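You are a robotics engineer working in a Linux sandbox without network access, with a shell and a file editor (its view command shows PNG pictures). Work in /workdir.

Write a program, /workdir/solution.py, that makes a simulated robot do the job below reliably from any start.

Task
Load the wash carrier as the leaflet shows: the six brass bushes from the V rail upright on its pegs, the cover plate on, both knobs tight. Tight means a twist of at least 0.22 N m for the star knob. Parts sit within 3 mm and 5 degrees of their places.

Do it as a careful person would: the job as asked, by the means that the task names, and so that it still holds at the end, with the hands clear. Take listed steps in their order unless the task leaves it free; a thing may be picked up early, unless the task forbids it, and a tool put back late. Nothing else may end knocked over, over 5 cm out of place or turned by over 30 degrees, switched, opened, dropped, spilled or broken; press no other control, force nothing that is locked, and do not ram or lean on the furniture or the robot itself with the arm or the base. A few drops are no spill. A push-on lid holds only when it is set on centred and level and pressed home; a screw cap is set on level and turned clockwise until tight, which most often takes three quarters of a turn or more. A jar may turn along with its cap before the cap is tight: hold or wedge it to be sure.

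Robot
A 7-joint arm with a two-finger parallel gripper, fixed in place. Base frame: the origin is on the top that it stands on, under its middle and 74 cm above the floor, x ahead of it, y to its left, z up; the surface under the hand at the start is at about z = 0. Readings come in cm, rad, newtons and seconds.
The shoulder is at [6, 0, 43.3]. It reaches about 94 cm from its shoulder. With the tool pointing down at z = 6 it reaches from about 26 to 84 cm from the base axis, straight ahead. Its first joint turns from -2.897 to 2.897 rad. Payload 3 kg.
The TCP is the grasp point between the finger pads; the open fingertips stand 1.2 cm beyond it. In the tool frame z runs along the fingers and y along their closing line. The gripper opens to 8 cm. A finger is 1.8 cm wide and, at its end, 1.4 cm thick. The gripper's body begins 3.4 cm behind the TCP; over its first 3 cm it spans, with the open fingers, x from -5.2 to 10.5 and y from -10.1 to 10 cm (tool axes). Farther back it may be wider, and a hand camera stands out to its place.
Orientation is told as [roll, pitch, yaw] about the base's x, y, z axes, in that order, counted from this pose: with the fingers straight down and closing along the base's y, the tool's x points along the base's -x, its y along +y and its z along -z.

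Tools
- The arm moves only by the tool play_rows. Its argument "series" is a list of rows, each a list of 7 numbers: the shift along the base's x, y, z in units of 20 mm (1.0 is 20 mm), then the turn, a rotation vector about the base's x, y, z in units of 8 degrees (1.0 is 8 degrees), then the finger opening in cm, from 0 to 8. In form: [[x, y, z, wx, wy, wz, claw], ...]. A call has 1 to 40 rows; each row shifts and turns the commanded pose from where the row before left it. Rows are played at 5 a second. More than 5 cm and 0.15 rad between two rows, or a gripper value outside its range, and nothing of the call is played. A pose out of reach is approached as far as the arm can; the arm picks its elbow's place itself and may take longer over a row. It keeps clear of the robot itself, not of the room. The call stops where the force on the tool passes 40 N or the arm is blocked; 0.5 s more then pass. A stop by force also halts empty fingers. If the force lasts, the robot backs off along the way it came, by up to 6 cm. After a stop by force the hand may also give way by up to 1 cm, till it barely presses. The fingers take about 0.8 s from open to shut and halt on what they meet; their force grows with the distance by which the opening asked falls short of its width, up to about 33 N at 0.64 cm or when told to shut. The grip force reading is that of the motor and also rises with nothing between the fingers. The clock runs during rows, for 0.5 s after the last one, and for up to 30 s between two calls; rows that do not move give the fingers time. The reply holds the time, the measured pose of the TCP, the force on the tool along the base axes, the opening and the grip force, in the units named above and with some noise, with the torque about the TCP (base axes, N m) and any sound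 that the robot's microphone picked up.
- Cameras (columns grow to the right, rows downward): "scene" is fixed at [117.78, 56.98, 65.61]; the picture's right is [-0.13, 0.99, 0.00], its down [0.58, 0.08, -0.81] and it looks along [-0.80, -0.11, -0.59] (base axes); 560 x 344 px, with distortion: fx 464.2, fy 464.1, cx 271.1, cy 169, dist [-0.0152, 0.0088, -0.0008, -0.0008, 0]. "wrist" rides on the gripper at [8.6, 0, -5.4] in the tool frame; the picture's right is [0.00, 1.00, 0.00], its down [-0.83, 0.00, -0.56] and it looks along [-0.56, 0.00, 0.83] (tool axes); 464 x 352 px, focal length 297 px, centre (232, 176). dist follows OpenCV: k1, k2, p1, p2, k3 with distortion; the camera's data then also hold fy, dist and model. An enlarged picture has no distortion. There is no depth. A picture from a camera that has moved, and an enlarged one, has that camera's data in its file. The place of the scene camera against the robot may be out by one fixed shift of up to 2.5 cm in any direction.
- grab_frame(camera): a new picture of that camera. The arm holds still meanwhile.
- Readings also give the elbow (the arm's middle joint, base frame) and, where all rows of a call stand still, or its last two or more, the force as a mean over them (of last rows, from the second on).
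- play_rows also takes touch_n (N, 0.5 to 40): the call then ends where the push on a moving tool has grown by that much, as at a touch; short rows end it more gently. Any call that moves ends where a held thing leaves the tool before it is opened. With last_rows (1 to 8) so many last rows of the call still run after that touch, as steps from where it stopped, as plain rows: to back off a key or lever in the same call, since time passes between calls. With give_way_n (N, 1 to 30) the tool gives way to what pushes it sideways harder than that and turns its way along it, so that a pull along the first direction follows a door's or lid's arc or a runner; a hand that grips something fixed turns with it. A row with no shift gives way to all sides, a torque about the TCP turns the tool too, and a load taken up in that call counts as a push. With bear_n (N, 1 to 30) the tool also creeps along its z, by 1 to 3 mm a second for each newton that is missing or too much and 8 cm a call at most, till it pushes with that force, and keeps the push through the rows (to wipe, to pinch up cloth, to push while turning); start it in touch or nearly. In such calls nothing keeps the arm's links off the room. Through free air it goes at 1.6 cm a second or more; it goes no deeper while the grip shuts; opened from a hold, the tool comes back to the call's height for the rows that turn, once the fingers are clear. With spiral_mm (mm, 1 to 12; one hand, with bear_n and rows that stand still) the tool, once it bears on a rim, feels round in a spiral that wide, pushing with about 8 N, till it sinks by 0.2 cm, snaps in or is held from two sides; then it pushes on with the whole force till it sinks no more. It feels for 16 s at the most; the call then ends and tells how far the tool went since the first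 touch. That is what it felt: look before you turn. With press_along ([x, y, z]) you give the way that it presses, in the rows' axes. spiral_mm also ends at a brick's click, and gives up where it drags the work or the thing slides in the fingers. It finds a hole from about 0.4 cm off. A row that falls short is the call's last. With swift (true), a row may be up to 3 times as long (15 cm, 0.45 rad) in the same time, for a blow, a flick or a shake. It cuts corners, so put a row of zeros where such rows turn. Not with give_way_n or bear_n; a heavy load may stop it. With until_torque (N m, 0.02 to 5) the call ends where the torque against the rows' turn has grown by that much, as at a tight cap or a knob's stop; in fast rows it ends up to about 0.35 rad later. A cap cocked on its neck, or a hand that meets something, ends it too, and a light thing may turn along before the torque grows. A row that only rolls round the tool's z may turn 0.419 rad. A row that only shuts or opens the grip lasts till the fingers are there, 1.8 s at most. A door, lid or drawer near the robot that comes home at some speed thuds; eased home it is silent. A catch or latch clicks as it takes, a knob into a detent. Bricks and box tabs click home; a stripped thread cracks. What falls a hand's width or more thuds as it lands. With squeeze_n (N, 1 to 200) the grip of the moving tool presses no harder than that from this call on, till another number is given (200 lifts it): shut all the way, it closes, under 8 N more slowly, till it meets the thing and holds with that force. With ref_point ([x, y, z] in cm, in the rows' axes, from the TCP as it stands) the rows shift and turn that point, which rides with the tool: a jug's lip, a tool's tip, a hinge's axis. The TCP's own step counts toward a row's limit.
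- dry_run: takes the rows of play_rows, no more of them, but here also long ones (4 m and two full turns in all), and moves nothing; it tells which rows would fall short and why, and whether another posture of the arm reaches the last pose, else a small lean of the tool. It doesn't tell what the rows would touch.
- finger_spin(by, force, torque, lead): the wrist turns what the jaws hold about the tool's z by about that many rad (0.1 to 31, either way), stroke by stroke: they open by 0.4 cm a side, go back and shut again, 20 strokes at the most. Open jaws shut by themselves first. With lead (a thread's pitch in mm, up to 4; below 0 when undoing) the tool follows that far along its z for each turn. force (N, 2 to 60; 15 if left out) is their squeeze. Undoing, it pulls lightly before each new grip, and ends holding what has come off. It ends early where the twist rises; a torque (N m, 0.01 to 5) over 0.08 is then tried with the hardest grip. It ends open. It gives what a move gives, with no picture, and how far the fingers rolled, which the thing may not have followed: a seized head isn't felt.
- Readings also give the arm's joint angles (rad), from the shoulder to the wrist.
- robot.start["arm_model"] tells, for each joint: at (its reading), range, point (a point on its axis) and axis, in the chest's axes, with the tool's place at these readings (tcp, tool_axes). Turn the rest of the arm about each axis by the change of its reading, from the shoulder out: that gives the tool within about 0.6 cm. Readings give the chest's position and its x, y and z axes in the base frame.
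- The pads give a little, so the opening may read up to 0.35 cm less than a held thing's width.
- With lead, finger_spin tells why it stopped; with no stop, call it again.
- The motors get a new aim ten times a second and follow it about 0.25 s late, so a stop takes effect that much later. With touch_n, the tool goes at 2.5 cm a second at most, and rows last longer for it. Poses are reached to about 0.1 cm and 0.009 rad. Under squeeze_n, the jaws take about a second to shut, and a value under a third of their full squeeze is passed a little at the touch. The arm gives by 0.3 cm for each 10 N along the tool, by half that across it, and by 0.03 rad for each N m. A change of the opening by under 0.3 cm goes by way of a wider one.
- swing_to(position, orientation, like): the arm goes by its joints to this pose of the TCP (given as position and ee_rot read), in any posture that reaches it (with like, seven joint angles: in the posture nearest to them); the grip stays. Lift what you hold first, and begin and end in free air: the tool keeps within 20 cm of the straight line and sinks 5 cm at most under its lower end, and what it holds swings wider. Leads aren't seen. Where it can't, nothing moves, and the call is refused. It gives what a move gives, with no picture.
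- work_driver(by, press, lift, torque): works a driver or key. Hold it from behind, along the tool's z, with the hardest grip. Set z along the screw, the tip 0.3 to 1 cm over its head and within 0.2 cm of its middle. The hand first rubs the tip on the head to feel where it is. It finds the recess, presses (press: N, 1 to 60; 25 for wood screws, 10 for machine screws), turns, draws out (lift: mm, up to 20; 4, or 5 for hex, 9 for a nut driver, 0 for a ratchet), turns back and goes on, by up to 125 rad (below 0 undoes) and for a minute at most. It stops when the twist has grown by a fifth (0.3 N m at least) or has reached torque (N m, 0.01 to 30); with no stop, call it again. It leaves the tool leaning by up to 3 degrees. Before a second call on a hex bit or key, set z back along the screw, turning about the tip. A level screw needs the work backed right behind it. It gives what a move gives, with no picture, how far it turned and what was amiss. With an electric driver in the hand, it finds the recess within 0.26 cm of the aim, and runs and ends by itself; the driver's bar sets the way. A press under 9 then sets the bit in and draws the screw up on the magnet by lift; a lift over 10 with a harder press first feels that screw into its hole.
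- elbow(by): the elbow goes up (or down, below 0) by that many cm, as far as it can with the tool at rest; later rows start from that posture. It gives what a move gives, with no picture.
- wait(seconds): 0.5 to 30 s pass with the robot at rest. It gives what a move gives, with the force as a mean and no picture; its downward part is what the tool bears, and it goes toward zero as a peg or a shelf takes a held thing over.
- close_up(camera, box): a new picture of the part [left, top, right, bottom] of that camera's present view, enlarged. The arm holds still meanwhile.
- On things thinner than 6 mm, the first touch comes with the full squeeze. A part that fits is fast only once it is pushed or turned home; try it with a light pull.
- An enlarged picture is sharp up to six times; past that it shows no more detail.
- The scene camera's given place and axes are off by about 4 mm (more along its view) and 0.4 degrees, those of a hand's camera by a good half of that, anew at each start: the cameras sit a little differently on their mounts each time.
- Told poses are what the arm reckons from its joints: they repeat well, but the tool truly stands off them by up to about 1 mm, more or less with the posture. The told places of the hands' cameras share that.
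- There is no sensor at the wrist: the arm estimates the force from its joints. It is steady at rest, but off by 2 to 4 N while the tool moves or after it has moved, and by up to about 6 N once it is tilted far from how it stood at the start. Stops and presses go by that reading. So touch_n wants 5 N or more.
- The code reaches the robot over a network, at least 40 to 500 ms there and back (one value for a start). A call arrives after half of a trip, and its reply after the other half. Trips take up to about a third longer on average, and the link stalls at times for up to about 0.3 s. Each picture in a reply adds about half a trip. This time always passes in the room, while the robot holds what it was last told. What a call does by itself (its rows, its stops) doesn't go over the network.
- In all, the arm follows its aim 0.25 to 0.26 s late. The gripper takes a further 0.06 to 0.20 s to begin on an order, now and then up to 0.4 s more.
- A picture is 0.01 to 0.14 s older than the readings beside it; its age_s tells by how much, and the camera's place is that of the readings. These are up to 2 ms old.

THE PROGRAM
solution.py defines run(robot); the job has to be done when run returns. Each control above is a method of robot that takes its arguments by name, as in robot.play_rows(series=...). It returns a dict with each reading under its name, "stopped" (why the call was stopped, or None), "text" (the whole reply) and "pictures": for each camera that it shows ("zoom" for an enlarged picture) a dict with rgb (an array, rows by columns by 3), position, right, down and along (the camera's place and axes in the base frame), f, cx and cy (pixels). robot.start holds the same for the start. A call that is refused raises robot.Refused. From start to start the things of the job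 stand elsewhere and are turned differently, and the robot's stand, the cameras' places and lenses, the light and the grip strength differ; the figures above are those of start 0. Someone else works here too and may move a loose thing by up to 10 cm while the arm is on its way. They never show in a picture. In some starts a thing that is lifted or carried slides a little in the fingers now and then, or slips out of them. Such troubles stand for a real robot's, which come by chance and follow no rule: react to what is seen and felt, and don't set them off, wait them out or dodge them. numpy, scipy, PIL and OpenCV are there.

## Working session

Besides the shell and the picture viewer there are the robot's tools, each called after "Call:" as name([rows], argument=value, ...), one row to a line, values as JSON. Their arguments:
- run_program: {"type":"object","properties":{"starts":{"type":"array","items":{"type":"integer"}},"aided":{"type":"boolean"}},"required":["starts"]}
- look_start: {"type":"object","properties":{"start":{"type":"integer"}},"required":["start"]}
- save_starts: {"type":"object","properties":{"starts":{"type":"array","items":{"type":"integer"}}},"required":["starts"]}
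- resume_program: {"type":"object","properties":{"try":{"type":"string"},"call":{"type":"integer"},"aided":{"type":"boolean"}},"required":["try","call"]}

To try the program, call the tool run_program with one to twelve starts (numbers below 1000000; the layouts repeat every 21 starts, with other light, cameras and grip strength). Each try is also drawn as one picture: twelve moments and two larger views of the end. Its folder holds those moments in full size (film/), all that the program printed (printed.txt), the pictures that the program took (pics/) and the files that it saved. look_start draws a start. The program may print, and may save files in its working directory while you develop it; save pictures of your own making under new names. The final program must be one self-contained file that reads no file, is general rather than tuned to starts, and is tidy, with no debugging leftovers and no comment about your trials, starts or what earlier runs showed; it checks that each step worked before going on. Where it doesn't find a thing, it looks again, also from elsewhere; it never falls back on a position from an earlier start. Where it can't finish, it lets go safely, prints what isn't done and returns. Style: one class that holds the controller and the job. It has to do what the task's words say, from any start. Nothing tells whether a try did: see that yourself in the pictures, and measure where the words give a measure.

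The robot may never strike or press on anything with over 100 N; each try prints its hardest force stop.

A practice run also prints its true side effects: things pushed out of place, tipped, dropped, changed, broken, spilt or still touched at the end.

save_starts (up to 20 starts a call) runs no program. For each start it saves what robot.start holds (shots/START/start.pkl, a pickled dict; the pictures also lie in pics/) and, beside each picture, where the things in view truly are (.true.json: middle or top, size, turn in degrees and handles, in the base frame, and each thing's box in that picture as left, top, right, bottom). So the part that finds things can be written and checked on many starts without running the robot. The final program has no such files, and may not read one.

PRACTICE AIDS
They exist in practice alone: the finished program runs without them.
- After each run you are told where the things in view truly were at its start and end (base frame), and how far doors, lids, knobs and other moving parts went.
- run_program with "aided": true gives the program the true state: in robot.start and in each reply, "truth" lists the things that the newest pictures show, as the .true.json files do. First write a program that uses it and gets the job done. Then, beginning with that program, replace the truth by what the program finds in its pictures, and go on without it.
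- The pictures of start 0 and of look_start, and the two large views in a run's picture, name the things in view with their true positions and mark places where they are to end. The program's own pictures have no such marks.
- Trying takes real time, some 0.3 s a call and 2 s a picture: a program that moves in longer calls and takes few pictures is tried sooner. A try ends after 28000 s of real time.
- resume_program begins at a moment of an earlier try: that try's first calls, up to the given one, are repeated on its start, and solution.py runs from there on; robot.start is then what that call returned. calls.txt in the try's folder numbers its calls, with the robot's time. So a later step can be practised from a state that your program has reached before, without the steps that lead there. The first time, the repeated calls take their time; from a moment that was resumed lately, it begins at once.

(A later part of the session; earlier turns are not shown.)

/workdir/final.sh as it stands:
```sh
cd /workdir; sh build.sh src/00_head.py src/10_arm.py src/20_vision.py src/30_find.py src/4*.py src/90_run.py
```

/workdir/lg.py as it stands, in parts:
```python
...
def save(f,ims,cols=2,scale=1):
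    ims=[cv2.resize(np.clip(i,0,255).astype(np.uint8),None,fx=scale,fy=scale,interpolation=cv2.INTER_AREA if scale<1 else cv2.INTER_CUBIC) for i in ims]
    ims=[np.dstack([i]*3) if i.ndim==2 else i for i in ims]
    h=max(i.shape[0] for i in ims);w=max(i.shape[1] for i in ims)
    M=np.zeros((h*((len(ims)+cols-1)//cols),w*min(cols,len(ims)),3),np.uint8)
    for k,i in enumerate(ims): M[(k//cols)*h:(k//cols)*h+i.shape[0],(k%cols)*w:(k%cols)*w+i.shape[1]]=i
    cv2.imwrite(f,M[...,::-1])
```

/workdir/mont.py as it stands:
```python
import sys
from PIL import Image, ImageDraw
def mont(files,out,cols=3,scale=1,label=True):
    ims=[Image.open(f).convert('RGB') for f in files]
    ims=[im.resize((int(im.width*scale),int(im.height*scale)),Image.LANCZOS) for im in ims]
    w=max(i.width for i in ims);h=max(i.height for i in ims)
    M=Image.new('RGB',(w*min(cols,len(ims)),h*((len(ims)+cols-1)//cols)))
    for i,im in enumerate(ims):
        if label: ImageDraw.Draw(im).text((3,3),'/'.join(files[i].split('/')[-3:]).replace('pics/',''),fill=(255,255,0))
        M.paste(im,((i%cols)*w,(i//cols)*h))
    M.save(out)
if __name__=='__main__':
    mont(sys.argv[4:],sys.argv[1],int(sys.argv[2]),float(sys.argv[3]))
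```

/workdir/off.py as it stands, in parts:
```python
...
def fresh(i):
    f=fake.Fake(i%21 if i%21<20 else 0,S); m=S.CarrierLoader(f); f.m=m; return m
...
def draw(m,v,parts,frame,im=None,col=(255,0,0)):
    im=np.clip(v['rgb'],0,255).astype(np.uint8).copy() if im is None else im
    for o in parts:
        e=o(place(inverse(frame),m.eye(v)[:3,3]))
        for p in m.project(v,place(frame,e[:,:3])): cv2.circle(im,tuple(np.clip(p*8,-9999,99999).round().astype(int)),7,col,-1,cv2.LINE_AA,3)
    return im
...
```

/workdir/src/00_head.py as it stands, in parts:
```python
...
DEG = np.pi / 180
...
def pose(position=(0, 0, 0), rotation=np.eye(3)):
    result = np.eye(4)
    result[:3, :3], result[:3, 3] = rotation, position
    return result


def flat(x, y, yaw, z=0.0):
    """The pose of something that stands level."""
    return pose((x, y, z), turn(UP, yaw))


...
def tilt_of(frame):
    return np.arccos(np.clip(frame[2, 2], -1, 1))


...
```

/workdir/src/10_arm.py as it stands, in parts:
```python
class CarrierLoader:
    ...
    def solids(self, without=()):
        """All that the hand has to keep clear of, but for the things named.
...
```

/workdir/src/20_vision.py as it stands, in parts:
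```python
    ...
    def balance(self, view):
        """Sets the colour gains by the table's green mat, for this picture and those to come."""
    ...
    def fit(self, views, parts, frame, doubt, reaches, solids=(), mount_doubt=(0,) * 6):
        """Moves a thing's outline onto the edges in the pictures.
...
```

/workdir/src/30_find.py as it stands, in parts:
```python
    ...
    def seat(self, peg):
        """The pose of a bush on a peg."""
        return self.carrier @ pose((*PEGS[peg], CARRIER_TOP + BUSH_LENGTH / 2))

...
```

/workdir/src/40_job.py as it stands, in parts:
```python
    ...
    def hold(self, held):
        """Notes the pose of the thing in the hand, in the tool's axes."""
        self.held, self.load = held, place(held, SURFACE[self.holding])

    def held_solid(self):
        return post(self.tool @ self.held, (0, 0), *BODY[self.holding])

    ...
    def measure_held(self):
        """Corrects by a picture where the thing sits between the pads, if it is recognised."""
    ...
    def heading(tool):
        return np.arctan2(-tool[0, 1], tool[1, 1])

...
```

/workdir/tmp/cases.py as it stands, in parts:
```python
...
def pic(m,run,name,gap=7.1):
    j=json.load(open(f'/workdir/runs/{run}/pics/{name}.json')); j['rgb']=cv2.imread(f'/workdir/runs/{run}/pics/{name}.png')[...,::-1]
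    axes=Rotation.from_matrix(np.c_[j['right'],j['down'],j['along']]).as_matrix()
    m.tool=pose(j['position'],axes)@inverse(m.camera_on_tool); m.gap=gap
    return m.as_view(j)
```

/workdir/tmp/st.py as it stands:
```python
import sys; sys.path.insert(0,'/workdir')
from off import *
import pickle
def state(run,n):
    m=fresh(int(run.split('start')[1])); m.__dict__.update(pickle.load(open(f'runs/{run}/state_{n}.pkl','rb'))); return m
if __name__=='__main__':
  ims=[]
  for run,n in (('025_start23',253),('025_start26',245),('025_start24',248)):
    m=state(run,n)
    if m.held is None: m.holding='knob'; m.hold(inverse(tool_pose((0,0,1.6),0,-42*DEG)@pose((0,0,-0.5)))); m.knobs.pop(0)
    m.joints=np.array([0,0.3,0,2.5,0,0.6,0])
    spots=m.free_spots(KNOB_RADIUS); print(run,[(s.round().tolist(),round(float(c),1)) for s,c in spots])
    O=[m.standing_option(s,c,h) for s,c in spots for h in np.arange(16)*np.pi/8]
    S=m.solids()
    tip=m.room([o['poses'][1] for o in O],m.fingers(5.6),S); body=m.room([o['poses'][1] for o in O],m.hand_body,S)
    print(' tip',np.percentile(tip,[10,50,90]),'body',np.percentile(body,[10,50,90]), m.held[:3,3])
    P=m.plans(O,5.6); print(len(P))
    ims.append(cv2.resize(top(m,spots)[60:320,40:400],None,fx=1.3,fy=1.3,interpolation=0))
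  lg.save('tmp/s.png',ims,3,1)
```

```bash
cd /workdir; for r in 029_start40 029_start36 035_start66; do echo $r; grep -n "fit_carrier\|==" runs/$r/log.txt | head -16 | cut -c1-110; done; grep -B3 -A6 REFUSED runs/035_start70/log.txt runs/035_start1/log.txt | cut -c1-220 | head -70
```

```text
029_start40
1:== 0 survey ()
18:    fit fit_carrier 0.36 [45.01 -1.71  0.  ] 17.25 by [ 0.01 -0.21  0.  ]
28:    fit fit_carrier 0.48 [44.77 -0.97  0.  ] 17.45 by [-0.23  0.53  0.  ]
37:    fit fit_carrier 0.48 [44.77 -0.97  0.  ] 17.45 by [-0.23  0.53  0.  ]
46:    fit fit_carrier 0.61 [44.8  -0.97  0.  ] 17.36 by [-0.2   0.53  0.  ]
54:== 18 calibrate ()
70:    fit fit_carrier 0.94 [44.84 -1.53  0.  ] 17.37 by [-0.16 -0.03  0.  ]
77:== 26 park_knobs ()
81:== 26 load_bush (0,)
110:    fit fit_carrier 1.00 [44.9 -1.9  0. ] 17.23 by [ 0.06 -0.37  0.  ]
117:== 54 load_bush (1,)
146:    fit fit_carrier 0.95 [44.83 -1.79  0.  ] 17.27 by [-0.08  0.1   0.  ]
153:== 83 load_bush (2,)
181:    fit fit_carrier 1.00 [44.72 -1.69  0.  ] 17.25 by [-0.1   0.11  0.  ]
188:== 111 load_bush (3,)
216:    fit fit_carrier 1.00 [44.92 -1.79  0.  ] 17.48 by [ 0.19 -0.11  0.  ]
029_start36
1:== 0 survey ()
15:    fit fit_carrier 0.48 [55.01 -1.11  0.  ] -9.97 by [ 0.01 -0.11  0.  ]
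23:    fit fit_carrier 0.48 [55.01 -1.11  0.  ] -9.97 by [ 0.01 -0.11  0.  ]
31:    fit fit_carrier 0.46 [54.95 -1.1   0.  ] -9.91 by [-0.05 -0.1   0.  ]
40:    fit fit_carrier 0.60 [54.95 -1.12  0.  ] -9.95 by [-0.05 -0.12  0.  ]
48:== 17 calibrate ()
64:    fit fit_carrier 0.95 [54.98 -1.22  0.  ] -9.86 by [-0.02  0.28  0.  ]
71:== 25 park_knobs ()
74:== 25 load_bush (0,)
103:    fit fit_carrier 0.94 [54.94 -1.3   0.  ] -10.03 by [-0.05 -0.08  0.  ]
110:== 54 load_bush (1,)
140:    fit fit_carrier 0.94 [55.02 -1.14  0.  ] -10.07 by [0.08 0.16 0.  ]
147:== 84 load_bush (2,)
175:    fit fit_carrier 1.00 [54.94 -1.1   0.  ] -9.99 by [-0.08  0.04  0.  ]
182:== 112 load_bush (3,)
211:    fit fit_carrier 0.93 [55.04 -1.2   0.  ] -10.04 by [ 0.1 -0.1  0. ]
035_start66
1:== 0 survey ()
15:    fit fit_carrier 0.62 [ 46.84 -12.09   0.  ] 2.38 by [-0.16 -0.09  0.  ]
23:== 11 calibrate ()
39:    fit fit_carrier 0.99 [ 47.12 -12.07   0.  ] 2.31 by [ 0.12 -0.07  0.  ]
46:== 19 park_knobs ()
76:== 41 load_bush (0,)
106:    fit fit_carrier 0.94 [ 47.03 -12.03   0.  ] 2.42 by [-0.09  0.05  0.  ]
113:== 70 load_bush (1,)
143:    fit fit_carrier 1.00 [ 47.03 -12.     0.  ] 2.34 by [-0.01  0.02  0.  ]
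150:== 100 load_bush (2,)
180:    fit fit_carrier 1.00 [ 47.   -11.92   0.  ] 2.29 by [-0.03  0.09  0.  ]
187:== 130 load_bush (3,)
219:    fit fit_carrier 0.95 [ 47.01 -11.89   0.  ] 2.33 by [0.02 0.03 0.  ]
226:== 161 load_bush (4,)
255:    fit fit_carrier 0.95 [ 47.  -11.9   0. ] 2.38 by [-0.01 -0.01  0.  ]
262:== 190 load_bush (5,)
runs/035_start70/log.txt-== 256 start_knob (0,)
runs/035_start70/log.txt-    plans start_knob 16 16 0.3s cost 5.4 room 1.7 [ 0.31  0.35 -0.58  2.57 -2.54 -0.34 -2.02]
runs/035_start70/log.txt-257 501s swing start_knob<method  p [67.59, -0.96, 53.71] r [  31.57   53.29 -153.5 ] f [-0.9, -0.3, 2.2] gap 3.4 28.2 
runs/035_start70/log.txt:258 swing_to REFUSED it found no way there; nothing moved
runs/035_start70/log.txt-259 dry would fall short: row 15, 16 (row 15: the arm would meet the robot's body; short by 4.3 cm and 0.122 rad; another posture of the arm reaches the last pose)
runs/035_start70/log.txt:260 swing_to REFUSED it found no way there; nothing moved
runs/035_start70/log.txt-262 506s play_ start_knob<method  p [34.29, -3.63, 16.02] r [  0.11   0.   -88.98] f [0.2, 1.1, 0.8] gap 3.4 27.6 
runs/035_start70/log.txt-    fit measure_held 0.98 [34.32 -3.37 14.72] -99.20 by [0.03 0.26 0.21]
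runs/035_start70/log.txt-    held knob True moved [ 0.26  0.03 -0.21] 0.0 at [34.32 -3.37 14.72] -89.0 tilt 0.1 true [34.3, -3.4, 15.6] -99.0 0
runs/035_start70/log.txt-265 509s play_ lower<start_knob {'touch_n': 20} p [34.29, -3.77, 12.46] r [  0.11   0.   -88.98] f [-1.5, 0.7, 1.3] gap 3.4 28.6 
runs/035_start70/log.txt-266 511s play_ lower<start_knob {'touch_n': 13.0} p [34.25, -3.87, 10.94] r [  0.11   0.   -88.98] f [-1.6, -0.3, 4.4] gap 3.4 27.8 stopped in row 9: the force on the tool changed by as much as w
runs/035_start70/log.txt-267 512s play_ grip<release  p [34.25, -3.87, 10.93] r [  0.11   0.   -88.98] f [-1.7, -0.6, 2.8] gap 5.59 0.0 
--
runs/035_start70/log.txt-283 551s play_ pick_knob<put_knob_on  p [25.66, 5.1, 12.51] r [  0.11  -0.29 -55.  ] f [-1.0, -1.5, 1.1] gap 3.4 27.8 
runs/035_start70/log.txt-== 283 start_knob (1,)
runs/035_start70/log.txt-    plans start_knob 16 16 0.2s cost 0.6 room 1.7 [ 0.15  0.51 -0.19  2.17  0.19  0.49 -0.6 ]
runs/035_start70/log.txt:284 swing_to REFUSED it found no way there; nothing moved
runs/035_start70/log.txt-286 558s play_ start_knob<method  p [68.23, 5.97, 54.94] r [ 43.72 -42.69 -38.5 ] f [-1.1, 0.4, 0.3] gap 3.38 28.3 
runs/035_start70/log.txt-287 560s swing start_knob<method  p [61.8, -3.08, 15.9] r [ 0.11  0.11 23.38] f [-1.0, 1.5, 0.2] gap 3.36 27.8 
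runs/035_start70/log.txt-    fit measure_held 0.92 [61.45 -3.21 14.63] 7.63 by [-0.31 -0.12  0.23]
runs/035_start70/log.txt-    held knob True moved [ 0.35  0.02 -0.19] 0.0 at [61.45 -3.21 14.63] 23.4 tilt 0.2 true [61.5, -3.2, 15.5] -113.0 0
runs/035_start70/log.txt-290 562s play_ lower<start_knob {'touch_n': 20} p [62.19, -2.93, 12.42] r [ 0.11  0.11 23.38] f [-0.6, -1.3, -0.1] gap 3.36 28.0 
runs/035_start70/log.txt-291 565s play_ lower<start_knob {'touch_n': 13.0} p [62.21, -2.96, 11.6] r [ 0.    0.4  23.66] f [0.1, 0.9, 1.7] gap 3.36 27.8 stopped in row 7: the force on the tool changed by as much as was as
--
runs/035_start1/log.txt-48 113s play_ pick_lying_bush<pick2  p [-1.34, -22.0, 12.15] r [  0.11 -29.79  89.9 ] f [0.4, -0.5, -5.9] gap 5.29 20.9 
runs/035_start1/log.txt-    plans stand 0 0 0.0s
runs/035_start1/log.txt-    plans stand 384 43 9.2s cost 3.6 room 2.0 [-1.63  0.55 -0.23  2.34  0.53  1.34  0.03]
runs/035_start1/log.txt:49 swing_to REFUSED it found no way there; nothing moved
runs/035_start1/log.txt-51 132s play_ stand<load_bush  p [2.44, -28.27, 13.0] r [ 29.68  50.59 -93.11] f [1.1, 2.2, -3.3] gap 5.29 21.3 
runs/035_start1/log.txt-52 134s play_ stand<load_bush  p [3.79, -30.25, 13.45] r [   0.     59.99 -134.82] f [1.7, 1.2, -4.9] gap 5.29 21.3 
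runs/035_start1/log.txt-    fit measure_held 0.81 [  4.31 -29.72  12.38] -134.82 by [-0.03 -0.01  0.04]
runs/035_start1/log.txt-    held bush True moved [ 0.3  -0.01  0.25] 9.0 at [  4.31 -29.72  12.38] -134.8 tilt 9.1 true [4.3, -29.7, 12.3] 22.0 9
runs/035_start1/log.txt-    plans stand 16 16 0.6s cost 2.7 room 3.2 [-1.89  0.39 -0.05  2.55  0.73  1.05  0.15]
runs/035_start1/log.txt-55 137s swing stand<load_bush  p [3.51, -30.24, 13.52] r [  -0.17   50.88 -157.51] f [0.2, 1.6, -5.3] gap 5.29 21.0 
--
runs/035_start1/log.txt-63 150s play_ grip<take  p [4.0, -30.07, 5.4] r [   0.29   -0.11 -157.62] f [2.1, 0.4, -0.2] gap 5.31 22.9 
runs/035_start1/log.txt-64 152s play_ load_bush<method  p [3.86, -30.09, 14.44] r [   0.      0.11 -157.62] f [1.4, 0.2, -6.8] gap 5.31 23.0 
runs/035_start1/log.txt-    plans set_on_peg 16 12 0.2s cost 1.9 room 2.7 [-1.99  0.15  0.72  2.78 -0.39  0.26 -0.84]
runs/035_start1/log.txt:65 swing_to REFUSED it found no way there; nothing moved
runs/035_start1/log.txt-67 161s play_ set_on_peg<load_bush  p [20.61, -34.72, 17.74] r [-0.17 -0.17 -2.81] f [2.2, -1.5, -5.9] gap 5.31 22.9 
runs/035_start1/log.txt-    fit measure_held 0.83 [ 20.59 -34.66  15.79] -2.81 by [-0.08  0.07  0.1 ]
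runs/035_start1/log.txt-    held bush True moved [ 0.19  0.06 -0.1 ] 0.4 at [ 20.59 -34.66  15.79] -2.8 tilt 0.4 true [20.5, -34.7, 15.7] 155.0 0
runs/035_start1/log.txt-    fit fit_carrier 0.92 [ 23.36 -43.75   0.  ] -47.71 by [-0.01  0.13  0.  ]
runs/035_start1/log.txt-70 166s play_ lower<set_down {'touch_n': 20} p [20.79, -34.46, 10.49] r [ 0.11 -0.57 -2.81] f [1.1, -1.4, -5.0] gap 5.29 22.6 
runs/035_start1/log.txt-71 169s play_ lower<set_down {'touch_n': 13.0} p [20.79, -34.58, 6.83] r [-0.11 -0.63 -2.81] f [1.9, 0.0, -6.2] gap 5.29 22.8 stopped in row 9: the force on the tool changed by as much as was aske
--
runs/035_start1/log.txt-93 209s play_ grip<take  p [3.75, -30.18, 5.39] r [   0.      0.17 -134.87] f [-1.3, -2.3, 1.6] gap 5.29 23.1 
runs/035_start1/log.txt-94 211s play_ load_bush<method  p [3.8, -30.07, 14.37] r [  -0.29   -0.11 -134.82] f [1.6, -1.0, -6.2] gap 5.29 22.4 
runs/035_start1/log.txt-    plans set_on_peg 16 16 0.2s cost 1.2 room 2.5 [-1.58  0.29  0.43  2.52 -0.34  0.37 -0.81]
runs/035_start1/log.txt:95 swing_to REFUSED it found no way there; nothing moved
runs/035_start1/log.txt-97 219s play_ set_on_peg<load_bush  p [26.67, -40.88, 17.77] r [ 0.4   0.17 -2.98] f [1.3, -0.4, -6.0] gap 5.29 23.2 
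runs/035_start1/log.txt-    fit measure_held 0.81 [ 26.47 -40.81  15.91] -2.98 by [ 0.07  0.04 -0.02]
runs/035_start1/log.txt-    held bush True moved [ 0.13  0.04 -0.18] 0.3 at [ 26.47 -40.81  15.91] -3.0 tilt 0.6 true [26.4, -40.8, 15.7] 177.0 0
runs/035_start1/log.txt-    fit fit_carrier 0.94 [ 23.41 -43.81   0.  ] -47.83 by [ 0.05 -0.06  0.  ]
runs/035_start1/log.txt-100 224s play_ lower<set_down {'touch_n': 20} p [26.8, -41.06, 10.41] r [-0.29 -0.11 -2.46] f [1.0, -0.4, -7.6] gap 5.29 23.3 
runs/035_start1/log.txt-101 226s play_ lower<set_down {'touch_n': 13.0} p [26.8, -40.98, 6.81] r [-0.17 -0.11 -2.98] f [1.4, -1.8, 2.4] gap 5.31 23.1 
```

```bash
cd /workdir; cp dev_main.py tmp/dev_lay.py; echo 'm.work()' > dev_main.py; sh final.sh; awk 'length>120{print FILENAME": "FNR}' solution.py; cp solution.py old/final_036.py; tail -5 solution.py
```

```text
        self.release(OPENING[self.holding])


def run(robot):
    CarrierLoader(robot).work()
```

Call:
run_program(starts=[74,75,76,77,78,79,80,81,82,83,84,85])

```text
start 74: the program ran to its end; ended at 1423 s after 523 calls; force stops 0; side effects: none; picture: runs/036_start74/film.png
truly, at the start (base frame, cm): wash carrier middle [29.3, -40.0, 5.2], turned -45.0 degrees; brass bush middle [27.6, -13.4, 5.9], turned 45.0 degrees; brass bush middle [33.0, -18.8, 5.9], turned 45.0 degrees; brass bush middle [38.3, -24.2, 5.9], turned 45.0 degrees; brass bush middle [43.7, -29.6, 5.9], turned 45.0 degrees; brass bush middle [49.1, -34.9, 5.9], turned 45.0 degrees; brass bush middle [54.4, -40.3, 5.9], turned 45.0 degrees; blue cover plate middle [65.2, -59.8, 2.2], turned -120.0 degrees; star knob middle [16.1, -18.9, 1.1], turned 20.0 degrees; star knob middle [10.3, -28.2, 1.1],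 turned -95.0 degrees; leaflet middle [58.6, -7.7, 13.3], turned -44.0 degrees; nail brush middle [83.1, -28.6, 1.7], turned 25.0 degrees
truly, at the end (base frame, cm): wash carrier middle [29.3, -40.0, 5.2], turned -45.0 degrees; brass bush middle [32.2, -49.2, 4.8], turned -180.0 degrees; brass bush middle [26.3, -43.1, 4.8], turned -180.0 degrees; brass bush middle [20.2, -37.0, 4.8], turned -135.0 degrees; brass bush middle [38.4, -43.2, 4.8], turned -90.0 degrees; brass bush middle [32.3, -37.1, 4.8], turned -90.0 degrees; brass bush middle [26.2, -31.0, 4.8], turned -135.0 degrees; blue cover plate middle [29.3, -40.0, 10.3], turned -45.0 degrees; star knob middle [39.0, -49.8, 9.8], turned 35.0 degrees; star knob middle [19.5, -30.2, 9.8], turned -64.0 degrees
Setback: the knob slipped out of the fingers.
Setback: the knob slipped out of the fingers.
Setback: the knob slipped out of the fingers.
Setback: something is in the way of standing the knob.
Done: the bushes stand on their pegs, the cover is on and both knobs are tight.

start 75: the program ran to its end; ended at 1629 s after 676 calls; force stops 0; side effects: none; picture: runs/036_start75/film.png
truly, at the start (base frame, cm): wash carrier middle [51.1, -15.1, 5.2], turned -5.0 degrees; brass bush middle [29.0, 5.0, 5.9], turned 90.0 degrees; brass bush middle [36.6, 5.0, 5.9], turned 90.0 degrees; brass bush middle [44.2, 5.0, 5.9], turned 90.0 degrees; brass bush middle [51.8, 5.0, 5.9], turned 90.0 degrees; brass bush middle [59.4, 5.0, 5.9], turned 90.0 degrees; brass bush middle [67.0, 5.0, 5.9], turned 90.0 degrees; blue cover plate middle [87.2, -6.6, 2.2], turned 104.0 degrees; star knob middle [25.6, -9.2, 1.1], turned -151.0 degrees; star knob middle [17.9, -5.6, 1.1], turned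 4.0 degrees
truly, at the end (base frame, cm): wash carrier middle [51.1, -15.1, 5.2], turned -5.0 degrees; brass bush middle [59.4, -20.1, 4.8], turned 40.0 degrees; brass bush middle [50.8, -19.3, 4.8], turned -5.0 degrees; brass bush middle [42.2, -18.6, 4.8], turned -129.0 degrees; brass bush middle [60.1, -11.6, 4.8], turned -179.0 degrees; brass bush middle [51.5, -10.8, 4.8], turned -50.0 degrees; brass bush middle [43.0, -10.1, 4.8], turned -95.0 degrees; blue cover plate middle [51.1, -15.1, 10.3], turned -5.0 degrees; star knob middle [37.3, -13.9, 9.8], turned -148.0 degrees; star knob middle [64.8, -16.3, 9.8], turned 5.0 degrees
Setback: the bush does not go onto its peg.
Setback: the way down was not free.
Setback: the way down was not free.
Done: the bushes stand on their pegs, the cover is on and both knobs are tight.

start 76: the program ran to its end; ended at 1140 s after 404 calls; force stops 0; side effects: none; picture: runs/036_start76/film.png
truly, at the start (base frame, cm): wash carrier middle [29.1, -39.4, 5.2], turned -33.0 degrees; brass bush middle [27.6, -13.4, 5.9], turned 45.0 degrees; brass bush middle [33.0, -18.8, 5.9], turned 45.0 degrees; brass bush middle [38.3, -24.2, 5.9], turned 45.0 degrees; brass bush middle [43.7, -29.6, 5.9], turned 45.0 degrees; brass bush middle [49.1, -34.9, 5.9], turned 45.0 degrees; brass bush middle [54.4, -40.3, 5.9], turned 45.0 degrees; blue cover plate middle [62.7, -62.6, 2.2], turned 37.0 degrees; star knob middle [27.6, -0.2, 1.1], turned 60.0 degrees; star knob middle [8.8, -25.0, 1.1], turned -141.0 degrees
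truly, at the end (base frame, cm): wash carrier middle [29.1, -39.4, 5.2], turned -33.0 degrees; brass bush middle [34.1, -47.6, 4.8], turned 12.0 degrees; brass bush middle [26.8, -42.9, 4.8], turned 13.0 degrees; brass bush middle [19.5, -38.3, 4.8], turned 63.0 degrees; brass bush middle [38.6, -40.4, 4.8], turned 102.0 degrees; brass bush middle [31.4, -35.7, 4.8], turned 13.0 degrees; brass bush middle [24.2, -31.2, 4.8], turned 13.0 degrees; blue cover plate middle [29.2, -39.4, 10.3], turned -33.0 degrees; star knob middle [40.7, -46.9, 9.8], turned -74.0 degrees; star knob middle [17.5, -31.9, 9.8], turned -150.0 degrees; leaflet middle [60.0, -10.3, 13.3], turned -49.0 degrees
Done: the bushes stand on their pegs, the cover is on and both knobs are tight.

start 77: the program ran to its end; ended at 1047 s after 397 calls; force stops 0; side effects: none; picture: runs/036_start77/film.png
truly, at the start (base frame, cm): wash carrier middle [52.7, -3.0, 5.2], turned 3.0 degrees; brass bush middle [29.0, 15.0, 5.9], turned 90.0 degrees; brass bush middle [36.6, 15.0, 5.9], turned 90.0 degrees; brass bush middle [44.2, 15.0, 5.9], turned 90.0 degrees; brass bush middle [51.8, 15.0, 5.9], turned 90.0 degrees; brass bush middle [59.4, 15.0, 5.9], turned 90.0 degrees; brass bush middle [67.0, 15.0, 5.9], turned 90.0 degrees; blue cover plate middle [90.3, 7.3, 2.2], turned 126.0 degrees; star knob middle [27.4, 3.5, 1.1], turned -2.0 degrees; star knob middle [22.2, -6.5, 1.1], turned -39.0 degrees
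truly, at the end (base frame, cm): wash carrier middle [52.7, -3.0, 5.2], turned 3.0 degrees; brass bush middle [61.6, -6.7, 4.8], turned 48.0 degrees; brass bush middle [52.9, -7.3, 4.8], turned 48.0 degrees; brass bush middle [44.4, -7.8, 4.8], turned -86.0 degrees; brass bush middle [61.1, 1.9, 4.8], turned -42.0 degrees; brass bush middle [52.4, 1.3, 4.8], turned 138.0 degrees; brass bush middle [44.0, 0.8, 4.8], turned -87.0 degrees; blue cover plate middle [52.8, -2.9, 10.3], turned 3.0 degrees; star knob middle [66.5, -2.2, 9.8], turned 160.0 degrees; star knob middle [38.9, -3.7, 9.8], turned -28.0 degrees; leaflet middle [49.4, 35.2, 13.3], turned 3.0 degrees
Done: the bushes stand on their pegs, the cover is on and both knobs are tight.

start 78: the simulator could not run this start; take another

start 79: the program ran to its end; ended at 1191 s after 438 calls; force stops 0; side effects: none; picture: runs/036_start79/film.png
truly, at the start (base frame, cm): wash carrier middle [44.5, -5.5, 5.2], turned 0.0 degrees; brass bush middle [29.0, 15.0, 5.9], turned 90.0 degrees; brass bush middle [36.6, 15.0, 5.9], turned 90.0 degrees; brass bush middle [44.2, 15.0, 5.9], turned 90.0 degrees; brass bush middle [51.8, 15.0, 5.9], turned 90.0 degrees; brass bush middle [59.4, 15.0, 5.9], turned 90.0 degrees; brass bush middle [67.0, 15.0, 5.9], turned 90.0 degrees; blue cover plate middle [84.9, 9.4, 2.2], turned 95.0 degrees; star knob middle [39.9, 8.6, 1.1], turned -131.0 degrees; star knob middle [21.1, -3.2, 1.1], turned 39.0 degrees; leaflet middle [45.9, 39.2, 13.3], turned 1.0 degrees
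truly, at the end (base frame, cm): wash carrier middle [44.5, -5.6, 5.2], turned 0.0 degrees; brass bush middle [53.2, -9.8, 4.8], turned -135.0 degrees; brass bush middle [44.6, -9.9, 4.8], turned -135.0 degrees; brass bush middle [36.0, -10.0, 4.8], turned -90.0 degrees; brass bush middle [53.2, -1.3, 4.8], turned -45.0 degrees; brass bush middle [44.4, -1.3, 4.8], turned -135.0 degrees; brass bush middle [36.0, -1.3, 4.8], turned 45.0 degrees; blue cover plate middle [44.6, -5.6, 10.3], turned -180.0 degrees; star knob middle [58.3, -5.5, 9.8], turned 135.0 degrees; star knob middle [30.7, -5.6, 9.8], turned 122.0 degrees
Done: the bushes stand on their pegs, the cover is on and both knobs are tight.

start 80: the program ran to its end; ended at 1213 s after 462 calls; force stops 0; side effects: none; picture: runs/036_start80/film.png
truly, at the start (base frame, cm): wash carrier middle [33.9, -40.0, 5.2], turned -39.0 degrees; brass bush middle [31.1, -9.9, 5.9], turned 45.0 degrees; brass bush middle [36.5, -15.3, 5.9], turned 45.0 degrees; brass bush middle [41.9, -20.6, 5.9], turned 45.0 degrees; brass bush middle [47.2, -26.0, 5.9], turned 45.0 degrees; brass bush middle [52.6, -31.4, 5.9], turned 45.0 degrees; brass bush middle [58.0, -36.8, 5.9], turned 45.0 degrees; blue cover plate middle [68.6, -55.1, 2.2], turned -171.0 degrees; star knob middle [28.9, 0.4, 1.1], turned -155.0 degrees; star knob middle [20.6, -19.1, 1.1], turned -60.0 degrees; leaflet middle [61.2, -7.5, 13.3], turned -42.0 degrees; work gloves middle [32.0, 23.2, 1.3], turned -37.0 degrees
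truly, at the end (base frame, cm): wash carrier middle [33.9, -40.0, 5.2], turned -39.0 degrees; brass bush middle [38.0, -48.7, 4.8], turned -173.0 degrees; brass bush middle [31.2, -43.4, 4.8], turned -83.0 degrees; brass bush middle [24.5, -38.1, 4.8], turned -128.0 degrees; brass bush middle [43.3, -42.1, 4.8], turned -84.0 degrees; brass bush middle [36.6, -36.7, 4.8], turned -84.0 degrees; brass bush middle [29.8, -31.4, 4.8], turned -128.0 degrees; blue cover plate middle [34.0, -40.0, 10.3], turned 141.0 degrees; star knob middle [23.1, -31.4, 9.8], turned 127.0 degrees; star knob middle [44.7, -48.6, 9.8], turned 117.0 degrees; leaflet middle [61.2, -7.5, 13.3], turned -42.0 degrees
Setback: the cover slipped out of the fingers.
Setback: the knob could not be gripped.
Setback: the knob slipped out of the fingers.
Done: the bushes stand on their pegs, the cover is on and both knobs are tight.

start 81: the program ran to its end; ended at 1088 s after 408 calls; force stops 0; side effects: none; picture: runs/036_start81/film.png
truly, at the start (base frame, cm): wash carrier middle [46.7, -11.5, 5.2], turned 6.0 degrees; brass bush middle [29.0, 5.0, 5.9], turned 90.0 degrees; brass bush middle [36.6, 5.0, 5.9], turned 90.0 degrees; brass bush middle [44.2, 5.0, 5.9], turned 90.0 degrees; brass bush middle [51.8, 5.0, 5.9], turned 90.0 degrees; brass bush middle [59.4, 5.0, 5.9], turned 90.0 degrees; brass bush middle [67.0, 5.0, 5.9], turned 90.0 degrees; blue cover plate middle [82.9, -12.1, 2.2], turned 21.0 degrees; star knob middle [26.5, -9.4, 1.1], turned 14.0 degrees; star knob middle [23.5, -21.6, 1.1], turned -134.0 degrees; leaflet middle [49.7, 23.5, 13.3], turned -3.0 degrees; nail brush middle [79.0, 33.5, 1.7], turned 70.0 degrees
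truly, at the end (base frame, cm): wash carrier middle [46.7, -11.5, 5.2], turned 6.0 degrees; brass bush middle [55.6, -15.0, 4.8], turned -130.0 degrees; brass bush middle [47.0, -15.8, 4.8], turned -130.0 degrees; brass bush middle [38.6, -16.6, 4.8], turned -84.0 degrees; brass bush middle [54.8, -6.4, 4.8], turned -175.0 degrees; brass bush middle [46.3, -7.3, 4.8], turned -130.0 degrees; brass bush middle [37.6, -8.0, 4.8], turned -130.0 degrees; blue cover plate middle [46.7, -11.5, 10.3], turned -174.0 degrees; star knob middle [32.9, -12.8, 9.8], turned -46.0 degrees; star knob middle [60.4, -10.1, 9.8], turned -111.0 degrees; leaflet middle [49.7, 23.5, 13.3], turned -3.0 degrees
Done: the bushes stand on their pegs, the cover is on and both knobs are tight.

start 82: the program ran to its end; ended at 1205 s after 433 calls; force stops 0; side effects: none; picture: runs/036_start82/film.png
truly, at the start (base frame, cm): wash carrier middle [44.9, -1.8, 5.2], turned -163.0 degrees; brass bush middle [29.0, 15.0, 5.9], turned 90.0 degrees; brass bush middle [36.6, 15.0, 5.9], turned 90.0 degrees; brass bush middle [44.2, 15.0, 5.9], turned 90.0 degrees; brass bush middle [51.8, 15.0, 5.9], turned 90.0 degrees; brass bush middle [59.4, 15.0, 5.9], turned 90.0 degrees; brass bush middle [67.0, 15.0, 5.9], turned 90.0 degrees; blue cover plate middle [89.9, 2.1, 2.2], turned 156.0 degrees; star knob middle [41.8, 21.1, 1.1], turned -162.0 degrees; star knob middle [16.4, 10.0, 1.1], turned 16.0 degrees
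truly, at the end (base frame, cm): wash carrier middle [44.9, -1.8, 5.2], turned -163.0 degrees; brass bush middle [54.4, -3.2, 4.8], turned -118.0 degrees; brass bush middle [46.2, -5.8, 4.8], turned -118.0 degrees; brass bush middle [38.1, -8.5, 4.8], turned -72.0 degrees; brass bush middle [51.8, 4.9, 4.8], turned -163.0 degrees; brass bush middle [43.6, 2.3, 4.8], turned -27.0 degrees; brass bush middle [35.4, -0.3, 4.8], turned -118.0 degrees; blue cover plate middle [44.8, -1.9, 10.3], turned 17.0 degrees; star knob middle [58.1, 2.3, 9.8], turned 68.0 degrees; star knob middle [31.7, -5.9, 9.8], turned 145.0 degrees; leaflet middle [51.4, 37.9, 13.3], turned -10.0 degrees
Done: the bushes stand on their pegs, the cover is on and both knobs are tight.

start 83: the program ran to its end; ended at 1152 s after 403 calls; force stops 0; side effects: none; picture: runs/036_start83/film.png
truly, at the start (base frame, cm): wash carrier middle [42.7, 39.4, 5.2], turned 46.0 degrees; brass bush middle [9.9, 31.1, 5.9], turned 135.0 degrees; brass bush middle [15.3, 36.5, 5.9], turned 135.0 degrees; brass bush middle [20.6, 41.9, 5.9], turned 135.0 degrees; brass bush middle [26.0, 47.2, 5.9], turned 135.0 degrees; brass bush middle [31.4, 52.6, 5.9], turned 135.0 degrees; brass bush middle [36.8, 58.0, 5.9], turned 135.0 degrees; blue cover plate middle [60.4, 64.9, 2.2], turned 157.0 degrees; star knob middle [29.3, 16.7, 1.1], turned -72.0 degrees; star knob middle [18.1, 11.5, 1.1], turned 10.0 degrees
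truly, at the end (base frame, cm): wash carrier middle [42.7, 39.4, 5.2], turned 46.0 degrees; brass bush middle [51.7, 42.7, 4.8], turned 92.0 degrees; brass bush middle [45.9, 36.5, 4.8], turned -178.0 degrees; brass bush middle [39.9, 30.3, 4.8], turned 143.0 degrees; brass bush middle [45.5, 48.6, 4.8], turned -173.0 degrees; brass bush middle [39.6, 42.4, 4.8], turned -178.0 degrees; brass bush middle [33.7, 36.1, 4.8], turned 137.0 degrees; blue cover plate middle [42.7, 39.4, 10.3], turned -133.0 degrees; star knob middle [52.2, 49.4, 9.8], turned 154.0 degrees; star knob middle [33.2, 29.4, 9.8], turned 5.0 degrees
Done: the bushes stand on their pegs, the cover is on and both knobs are tight.

start 84: the program ran to its end; ended at 1078 s after 391 calls; force stops 0; side effects: none; picture: runs/036_start84/film.png
truly, at the start (base frame, cm): wash carrier middle [42.3, 37.1, 5.2], turned 31.0 degrees; brass bush middle [9.9, 31.1, 5.9], turned 135.0 degrees; brass bush middle [15.3, 36.5, 5.9], turned 135.0 degrees; brass bush middle [20.6, 41.9, 5.9], turned 135.0 degrees; brass bush middle [26.0, 47.2, 5.9], turned 135.0 degrees; brass bush middle [31.4, 52.6, 5.9], turned 135.0 degrees; brass bush middle [36.8, 58.0, 5.9], turned 135.0 degrees; blue cover plate middle [55.2, 67.1, 2.2], turned 129.0 degrees; star knob middle [27.8, 18.0, 1.1], turned 103.0 degrees; star knob middle [21.0, 23.1, 1.1], turned 85.0 degrees
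truly, at the end (base frame, cm): wash carrier middle [42.3, 37.1, 5.2], turned 31.0 degrees; brass bush middle [51.9, 37.9, 4.8], turned -104.0 degrees; brass bush middle [44.4, 33.4, 4.8], turned 166.0 degrees; brass bush middle [37.1, 29.0, 4.8], turned 128.0 degrees; brass bush middle [47.4, 45.2, 4.8], turned 167.0 degrees; brass bush middle [40.1, 40.6, 4.8], turned 166.0 degrees; brass bush middle [32.7, 36.4, 4.8], turned 121.0 degrees; blue cover plate middle [42.2, 37.1, 10.3], turned -149.0 degrees; star knob middle [54.1, 44.2, 9.8], turned -21.0 degrees; star knob middle [30.5, 29.9, 9.8], turned 87.0 degrees
Done: the bushes stand on their pegs, the cover is on and both knobs are tight.

start 85: the program ran to its end; ended at 1080 s after 390 calls; force stops 0; side effects: none; picture: runs/036_start85/film.png
truly, at the start (base frame, cm): wash carrier middle [23.4, -43.7, 5.2], turned -48.0 degrees; brass bush middle [24.0, -17.0, 5.9], turned 45.0 degrees; brass bush middle [29.4, -22.3, 5.9], turned 45.0 degrees; brass bush middle [34.8, -27.7, 5.9], turned 45.0 degrees; brass bush middle [40.2, -33.1, 5.9], turned 45.0 degrees; brass bush middle [45.5, -38.5, 5.9], turned 45.0 degrees; brass bush middle [50.9, -43.8, 5.9], turned 45.0 degrees; blue cover plate middle [49.0, -66.7, 2.2], turned -53.0 degrees; star knob middle [27.2, -11.6, 1.1], turned 55.0 degrees; star knob middle [9.6, -21.7, 1.1], turned -121.0 degrees
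truly, at the end (base frame, cm): wash carrier middle [23.3, -43.8, 5.2], turned -48.0 degrees; brass bush middle [25.9, -53.1, 4.8], turned 177.0 degrees; brass bush middle [20.1, -46.7, 4.8], turned -92.0 degrees; brass bush middle [14.4, -40.3, 4.8], turned -138.0 degrees; brass bush middle [32.3, -47.3, 4.8], turned -93.0 degrees; brass bush middle [26.5, -40.9, 4.8], turned 87.0 degrees; brass bush middle [20.7, -34.5, 4.8], turned 132.0 degrees; blue cover plate middle [23.3, -43.8, 10.3], turned 132.0 degrees; star knob middle [32.6, -54.0, 9.8], turned 9.0 degrees; star knob middle [14.1, -33.5, 9.8], turned -118.0 degrees
Done: the bushes stand on their pegs, the cover is on and both knobs are tight.
```

View /workdir/runs/036_start75/film.png

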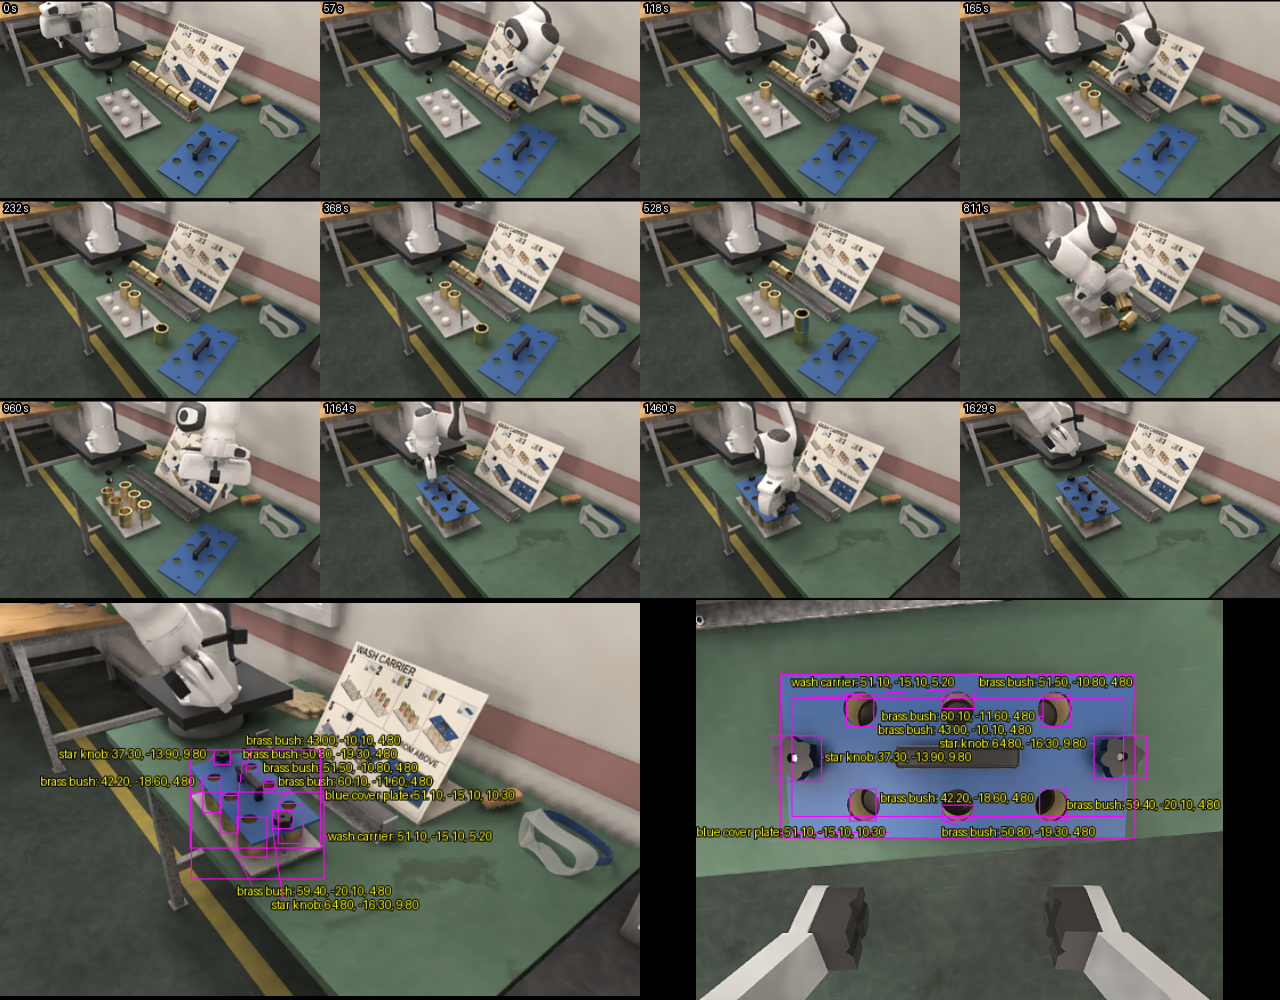

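```bash
cd /workdir; python - <<'E'
L=[l.split() for l in open('/workdir/runs/036_start75/calls.txt')]
s=''
for i,l in enumerate(L[:480]):
    if i%50==0: s+=f'\n{l[0]} {l[1]}s '
    s+={'play_rows':'p','grab_frame':'G','swing_to':'S','dry_run':'d','close_up':'C','wait':'w','finger_spin':'F'}.get(l[3],'?')
print(s)
E
ls runs/036_start75/pics | grep png | sed 's/_wrist.png//' | tr '\n' ' '
```

```text
1 2.2s ppGpGpGSSGSGSGSGSGSGSdGppppSSdGppppGpppSSdGppppGpS
51 114.9s dGppppSSdGppppGppSSdGppppGpSdGppppSSdGppppGppSSdGp
101 200.0s pGppSSdGpppppppSGSGSGSSGSSSGSSGSSGSSGSSGSSSGSGSGSS
151 317.3s SGSSGSSGSSSGSSGSSGSGSSGSSSGSSGSSGSSGSSSGSSGSSGSSSG
201 429.1s SSGSSSGSSdGppppSSdGppSdGSdGppppppSGSGSGSGSSGSSSGSS
251 524.5s GSSGSSGSSSGSSSGSGSGSSGSSGSSGSSGSSGSSSGSGSSGSSSGSSS
301 641.2s GSSGSSGSSSGSSSGSSGSSSGSSSGSSGSSdGppppSSdGppSdGSdGS
351 735.5s dGSdGSdGppppppSGSGSGSGSGpSdGppGppSSdGppppGpSSdGppp
401 807.8s pSSdGppppGpppSSdGppppGpSdGppppSSdGppppGppSSdGppppG
451 891.6s pSdGppppSSdGppppGpppSSdGppppGS
000_scene.png 000 003 006 008 012 015 018 020 022 025 029 039 046 054 060 065 075 081 089 095 099 109 115 122 125 132 142 145 147 151 155 159 162 166 169 174 176 179 183 186 190 194 197 201 203 206 211 214 217 221 225 228 231 236 239 243 248 256 262 265 273 275 278 280 283 287 290 294 297 301 306 308 310 313 317 320 323 326 330 333 336 340 344 347 351 355 359 362 366 371 374 378 386 392 395 398 401 404 412 414 416 418 421 425 428 434 439 444 453 458 465 470 474 483 488 494 499 503 512 517 524 529 532 536 542 544 548 554 557 562 564 565_zoom.png 570_zoom.png 576_zoom.png 583_zoom.png 585 586_zoom.png 591_zoom.png 598_zoom.png 605_zoom.png 609_zoom.png 618_zoom.png 627_zoom.png 631_zoom.png 640_zoom.png 650_zoom.png 653_zoom.png 661_zoom.png 670_zoom.png 679_zoom.png 683_zoom.png 691_zoom.png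 700_zoom.png 708_zoom.png 712_zoom.png 721_zoom.png 725_zoom.png 734_zoom.png 736 
```

```bash
cd /workdir; P=runs/036_start75/pics; python mont.py tmp/m.png 4 0.72 $P/{109,115,122,125,132,142,145,147,151,155,256,262,265,273,275,278}_wrist.png
```

```text
(no output)
```

View /workdir/tmp/m.png

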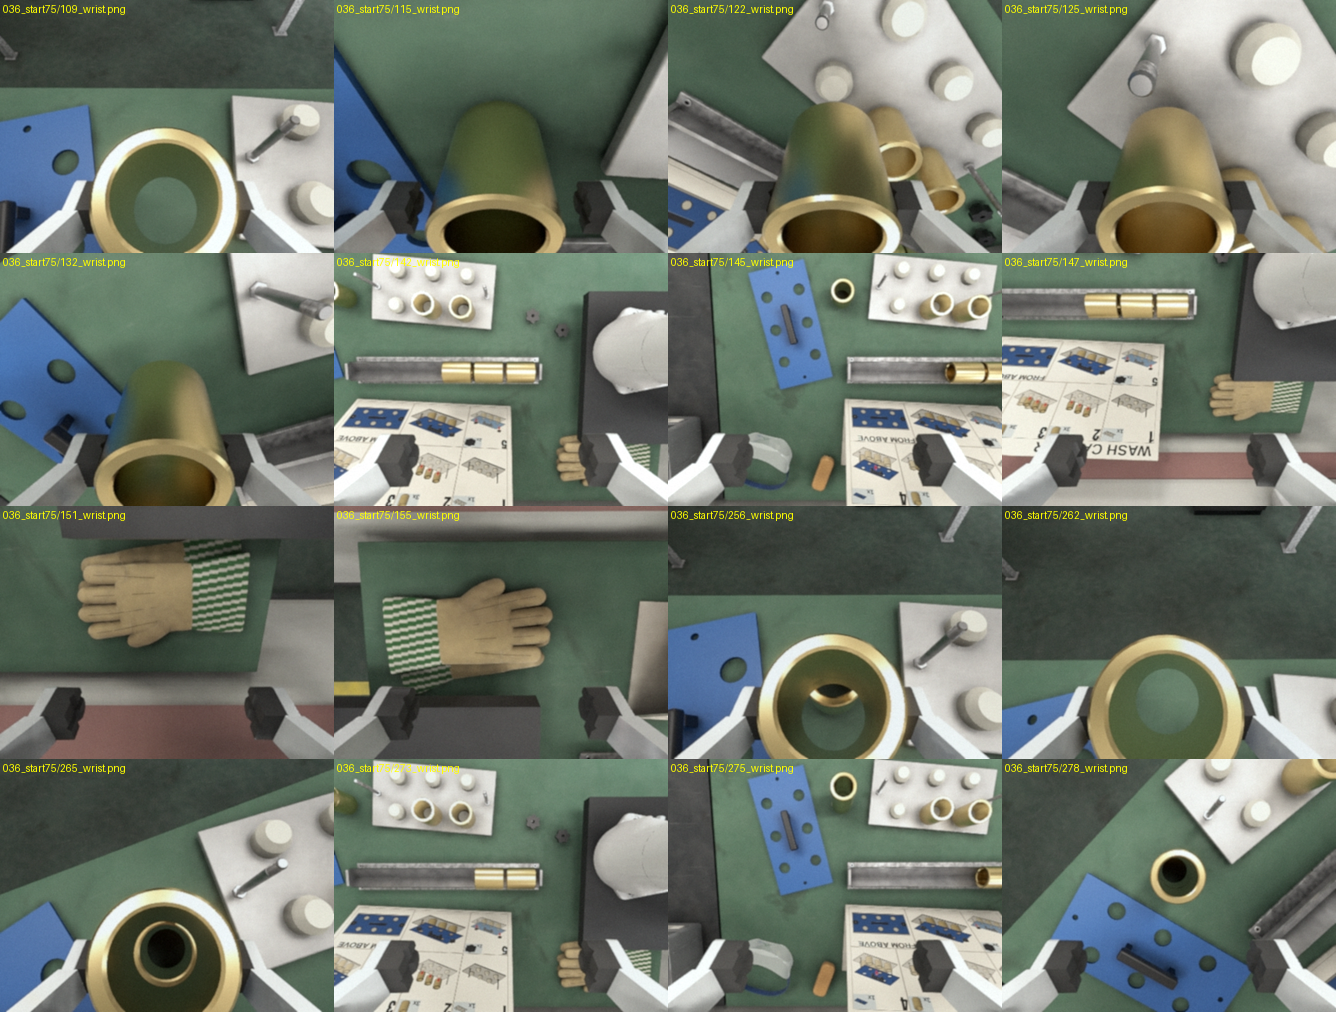

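```bash
cd /workdir; sed -n '108,116p' runs/036_start75/calls.txt; cat > tmp/r75.py <<'E'
import sys; sys.path.insert(0,'/workdir/tmp')
from cases import *
run='036_start75'
m=fresh(75)
for n in ('012','015'): m.balance(pic(m,run,n+'_wrist',8))
print(m.gain)
m.carrier=flat(51.1,-15.1,-5*DEG)
views=[pic(m,run,n+'_wrist',8) for n in ('018','020','022','025')]
c,share=m.fit(views,[(m.carrier_outline,whiteness)],m.carrier,(1,1,0,0,0,0.1),(1.5,0.8,0.4,0.2,0.2),m.solids(('table','carrier')),(0.2,0.2,0.2,0.004,0.004,0)); m.carrier=c; print(xyw(c),share)
for p in range(3): print('seat',p,m.seat(p)[:3,3])
ims=[]
for n in ('054','089','122','125'):
    v=pic(m,run,n+'_wrist',5.3); print(n,'tool',m.tool[:3,3],m.heading(m.tool)/DEG)
    m.holding='bush'; m.hold(pose((0,0,2.05),np.diag([-1.,1,-1]))); m.picture=lambda: v
    m.measure_held(); w=m.tool@m.held; print(' held',m.held[:3,3],'at',w[:3,3],tilt_of(w)/DEG)
    m.filled=range({'054':0,'089':1}.get(n,2)); m.carrier=c
    cc,sh=m.fit([v],[(m.carrier_outline,whiteness)],c,(1,1,0,0,0,0.1),(0.6,0.3,0.2),m.solids(('table','carrier'))+[m.held_solid()]); print(' carrier',xyw(cc),sh)
    im=draw(m,v,[m.rim_outline,m.flank_outline],w); ims.append(draw(m,v,[m.carrier_outline],cc,im,(0,0,255)))
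lg.save('tmp/s.png',ims,2,1.3)
E
python tmp/r75.py
```

```text
108 208.5 s grab_frame
109 212.1 s play_rows
110 214.1 s play_rows
111 216.2 s play_rows
112 217.2 s play_rows
113 218.2 s play_rows
114 222.8 s play_rows
115 225.1 s play_rows
116 228.3 s swing_to
[0.85 0.9  0.91]
[ 51.08 -15.11   0.    -4.91] 1.0
seat 0 [ 42.88 -10.09   4.75]
seat 1 [ 51.44 -10.83   4.75]
seat 2 [ 60.01 -11.56   4.75]
054 tool [ 42.89 -10.14  17.88] 85.19600931921053
 held [0.07 0.02 2.  ] at [ 42.86 -10.22  15.88] 0.6507793531997546
 carrier [ 51.05 -15.12   0.    -4.8 ] 0.9508196721311475
089 tool [ 51.51 -10.9   17.6 ] 130.09020509375372
 held [0.03 0.01 1.78] at [ 51.51 -10.92  15.82] 0.3212681825510589
 carrier [ 51.08 -15.15   0.    -4.92] 0.92
122 tool [ 60.14 -11.74  17.66] 130.144095760348
 held [-0.01  0.01  1.83] at [ 60.13 -11.75  15.83] 0.6925978231106867
 carrier [ 51.09 -15.16   0.    -4.94] 0.9242424242424242
125 tool [ 60.46 -12.19   9.41] 130.01887055949064
 held [-0.19  0.02  1.83] at [ 60.45 -12.22   7.57] 1.3305232902770792
 carrier [ 51.07 -15.15   0.    -4.9 ] 0.9473684210526315
```

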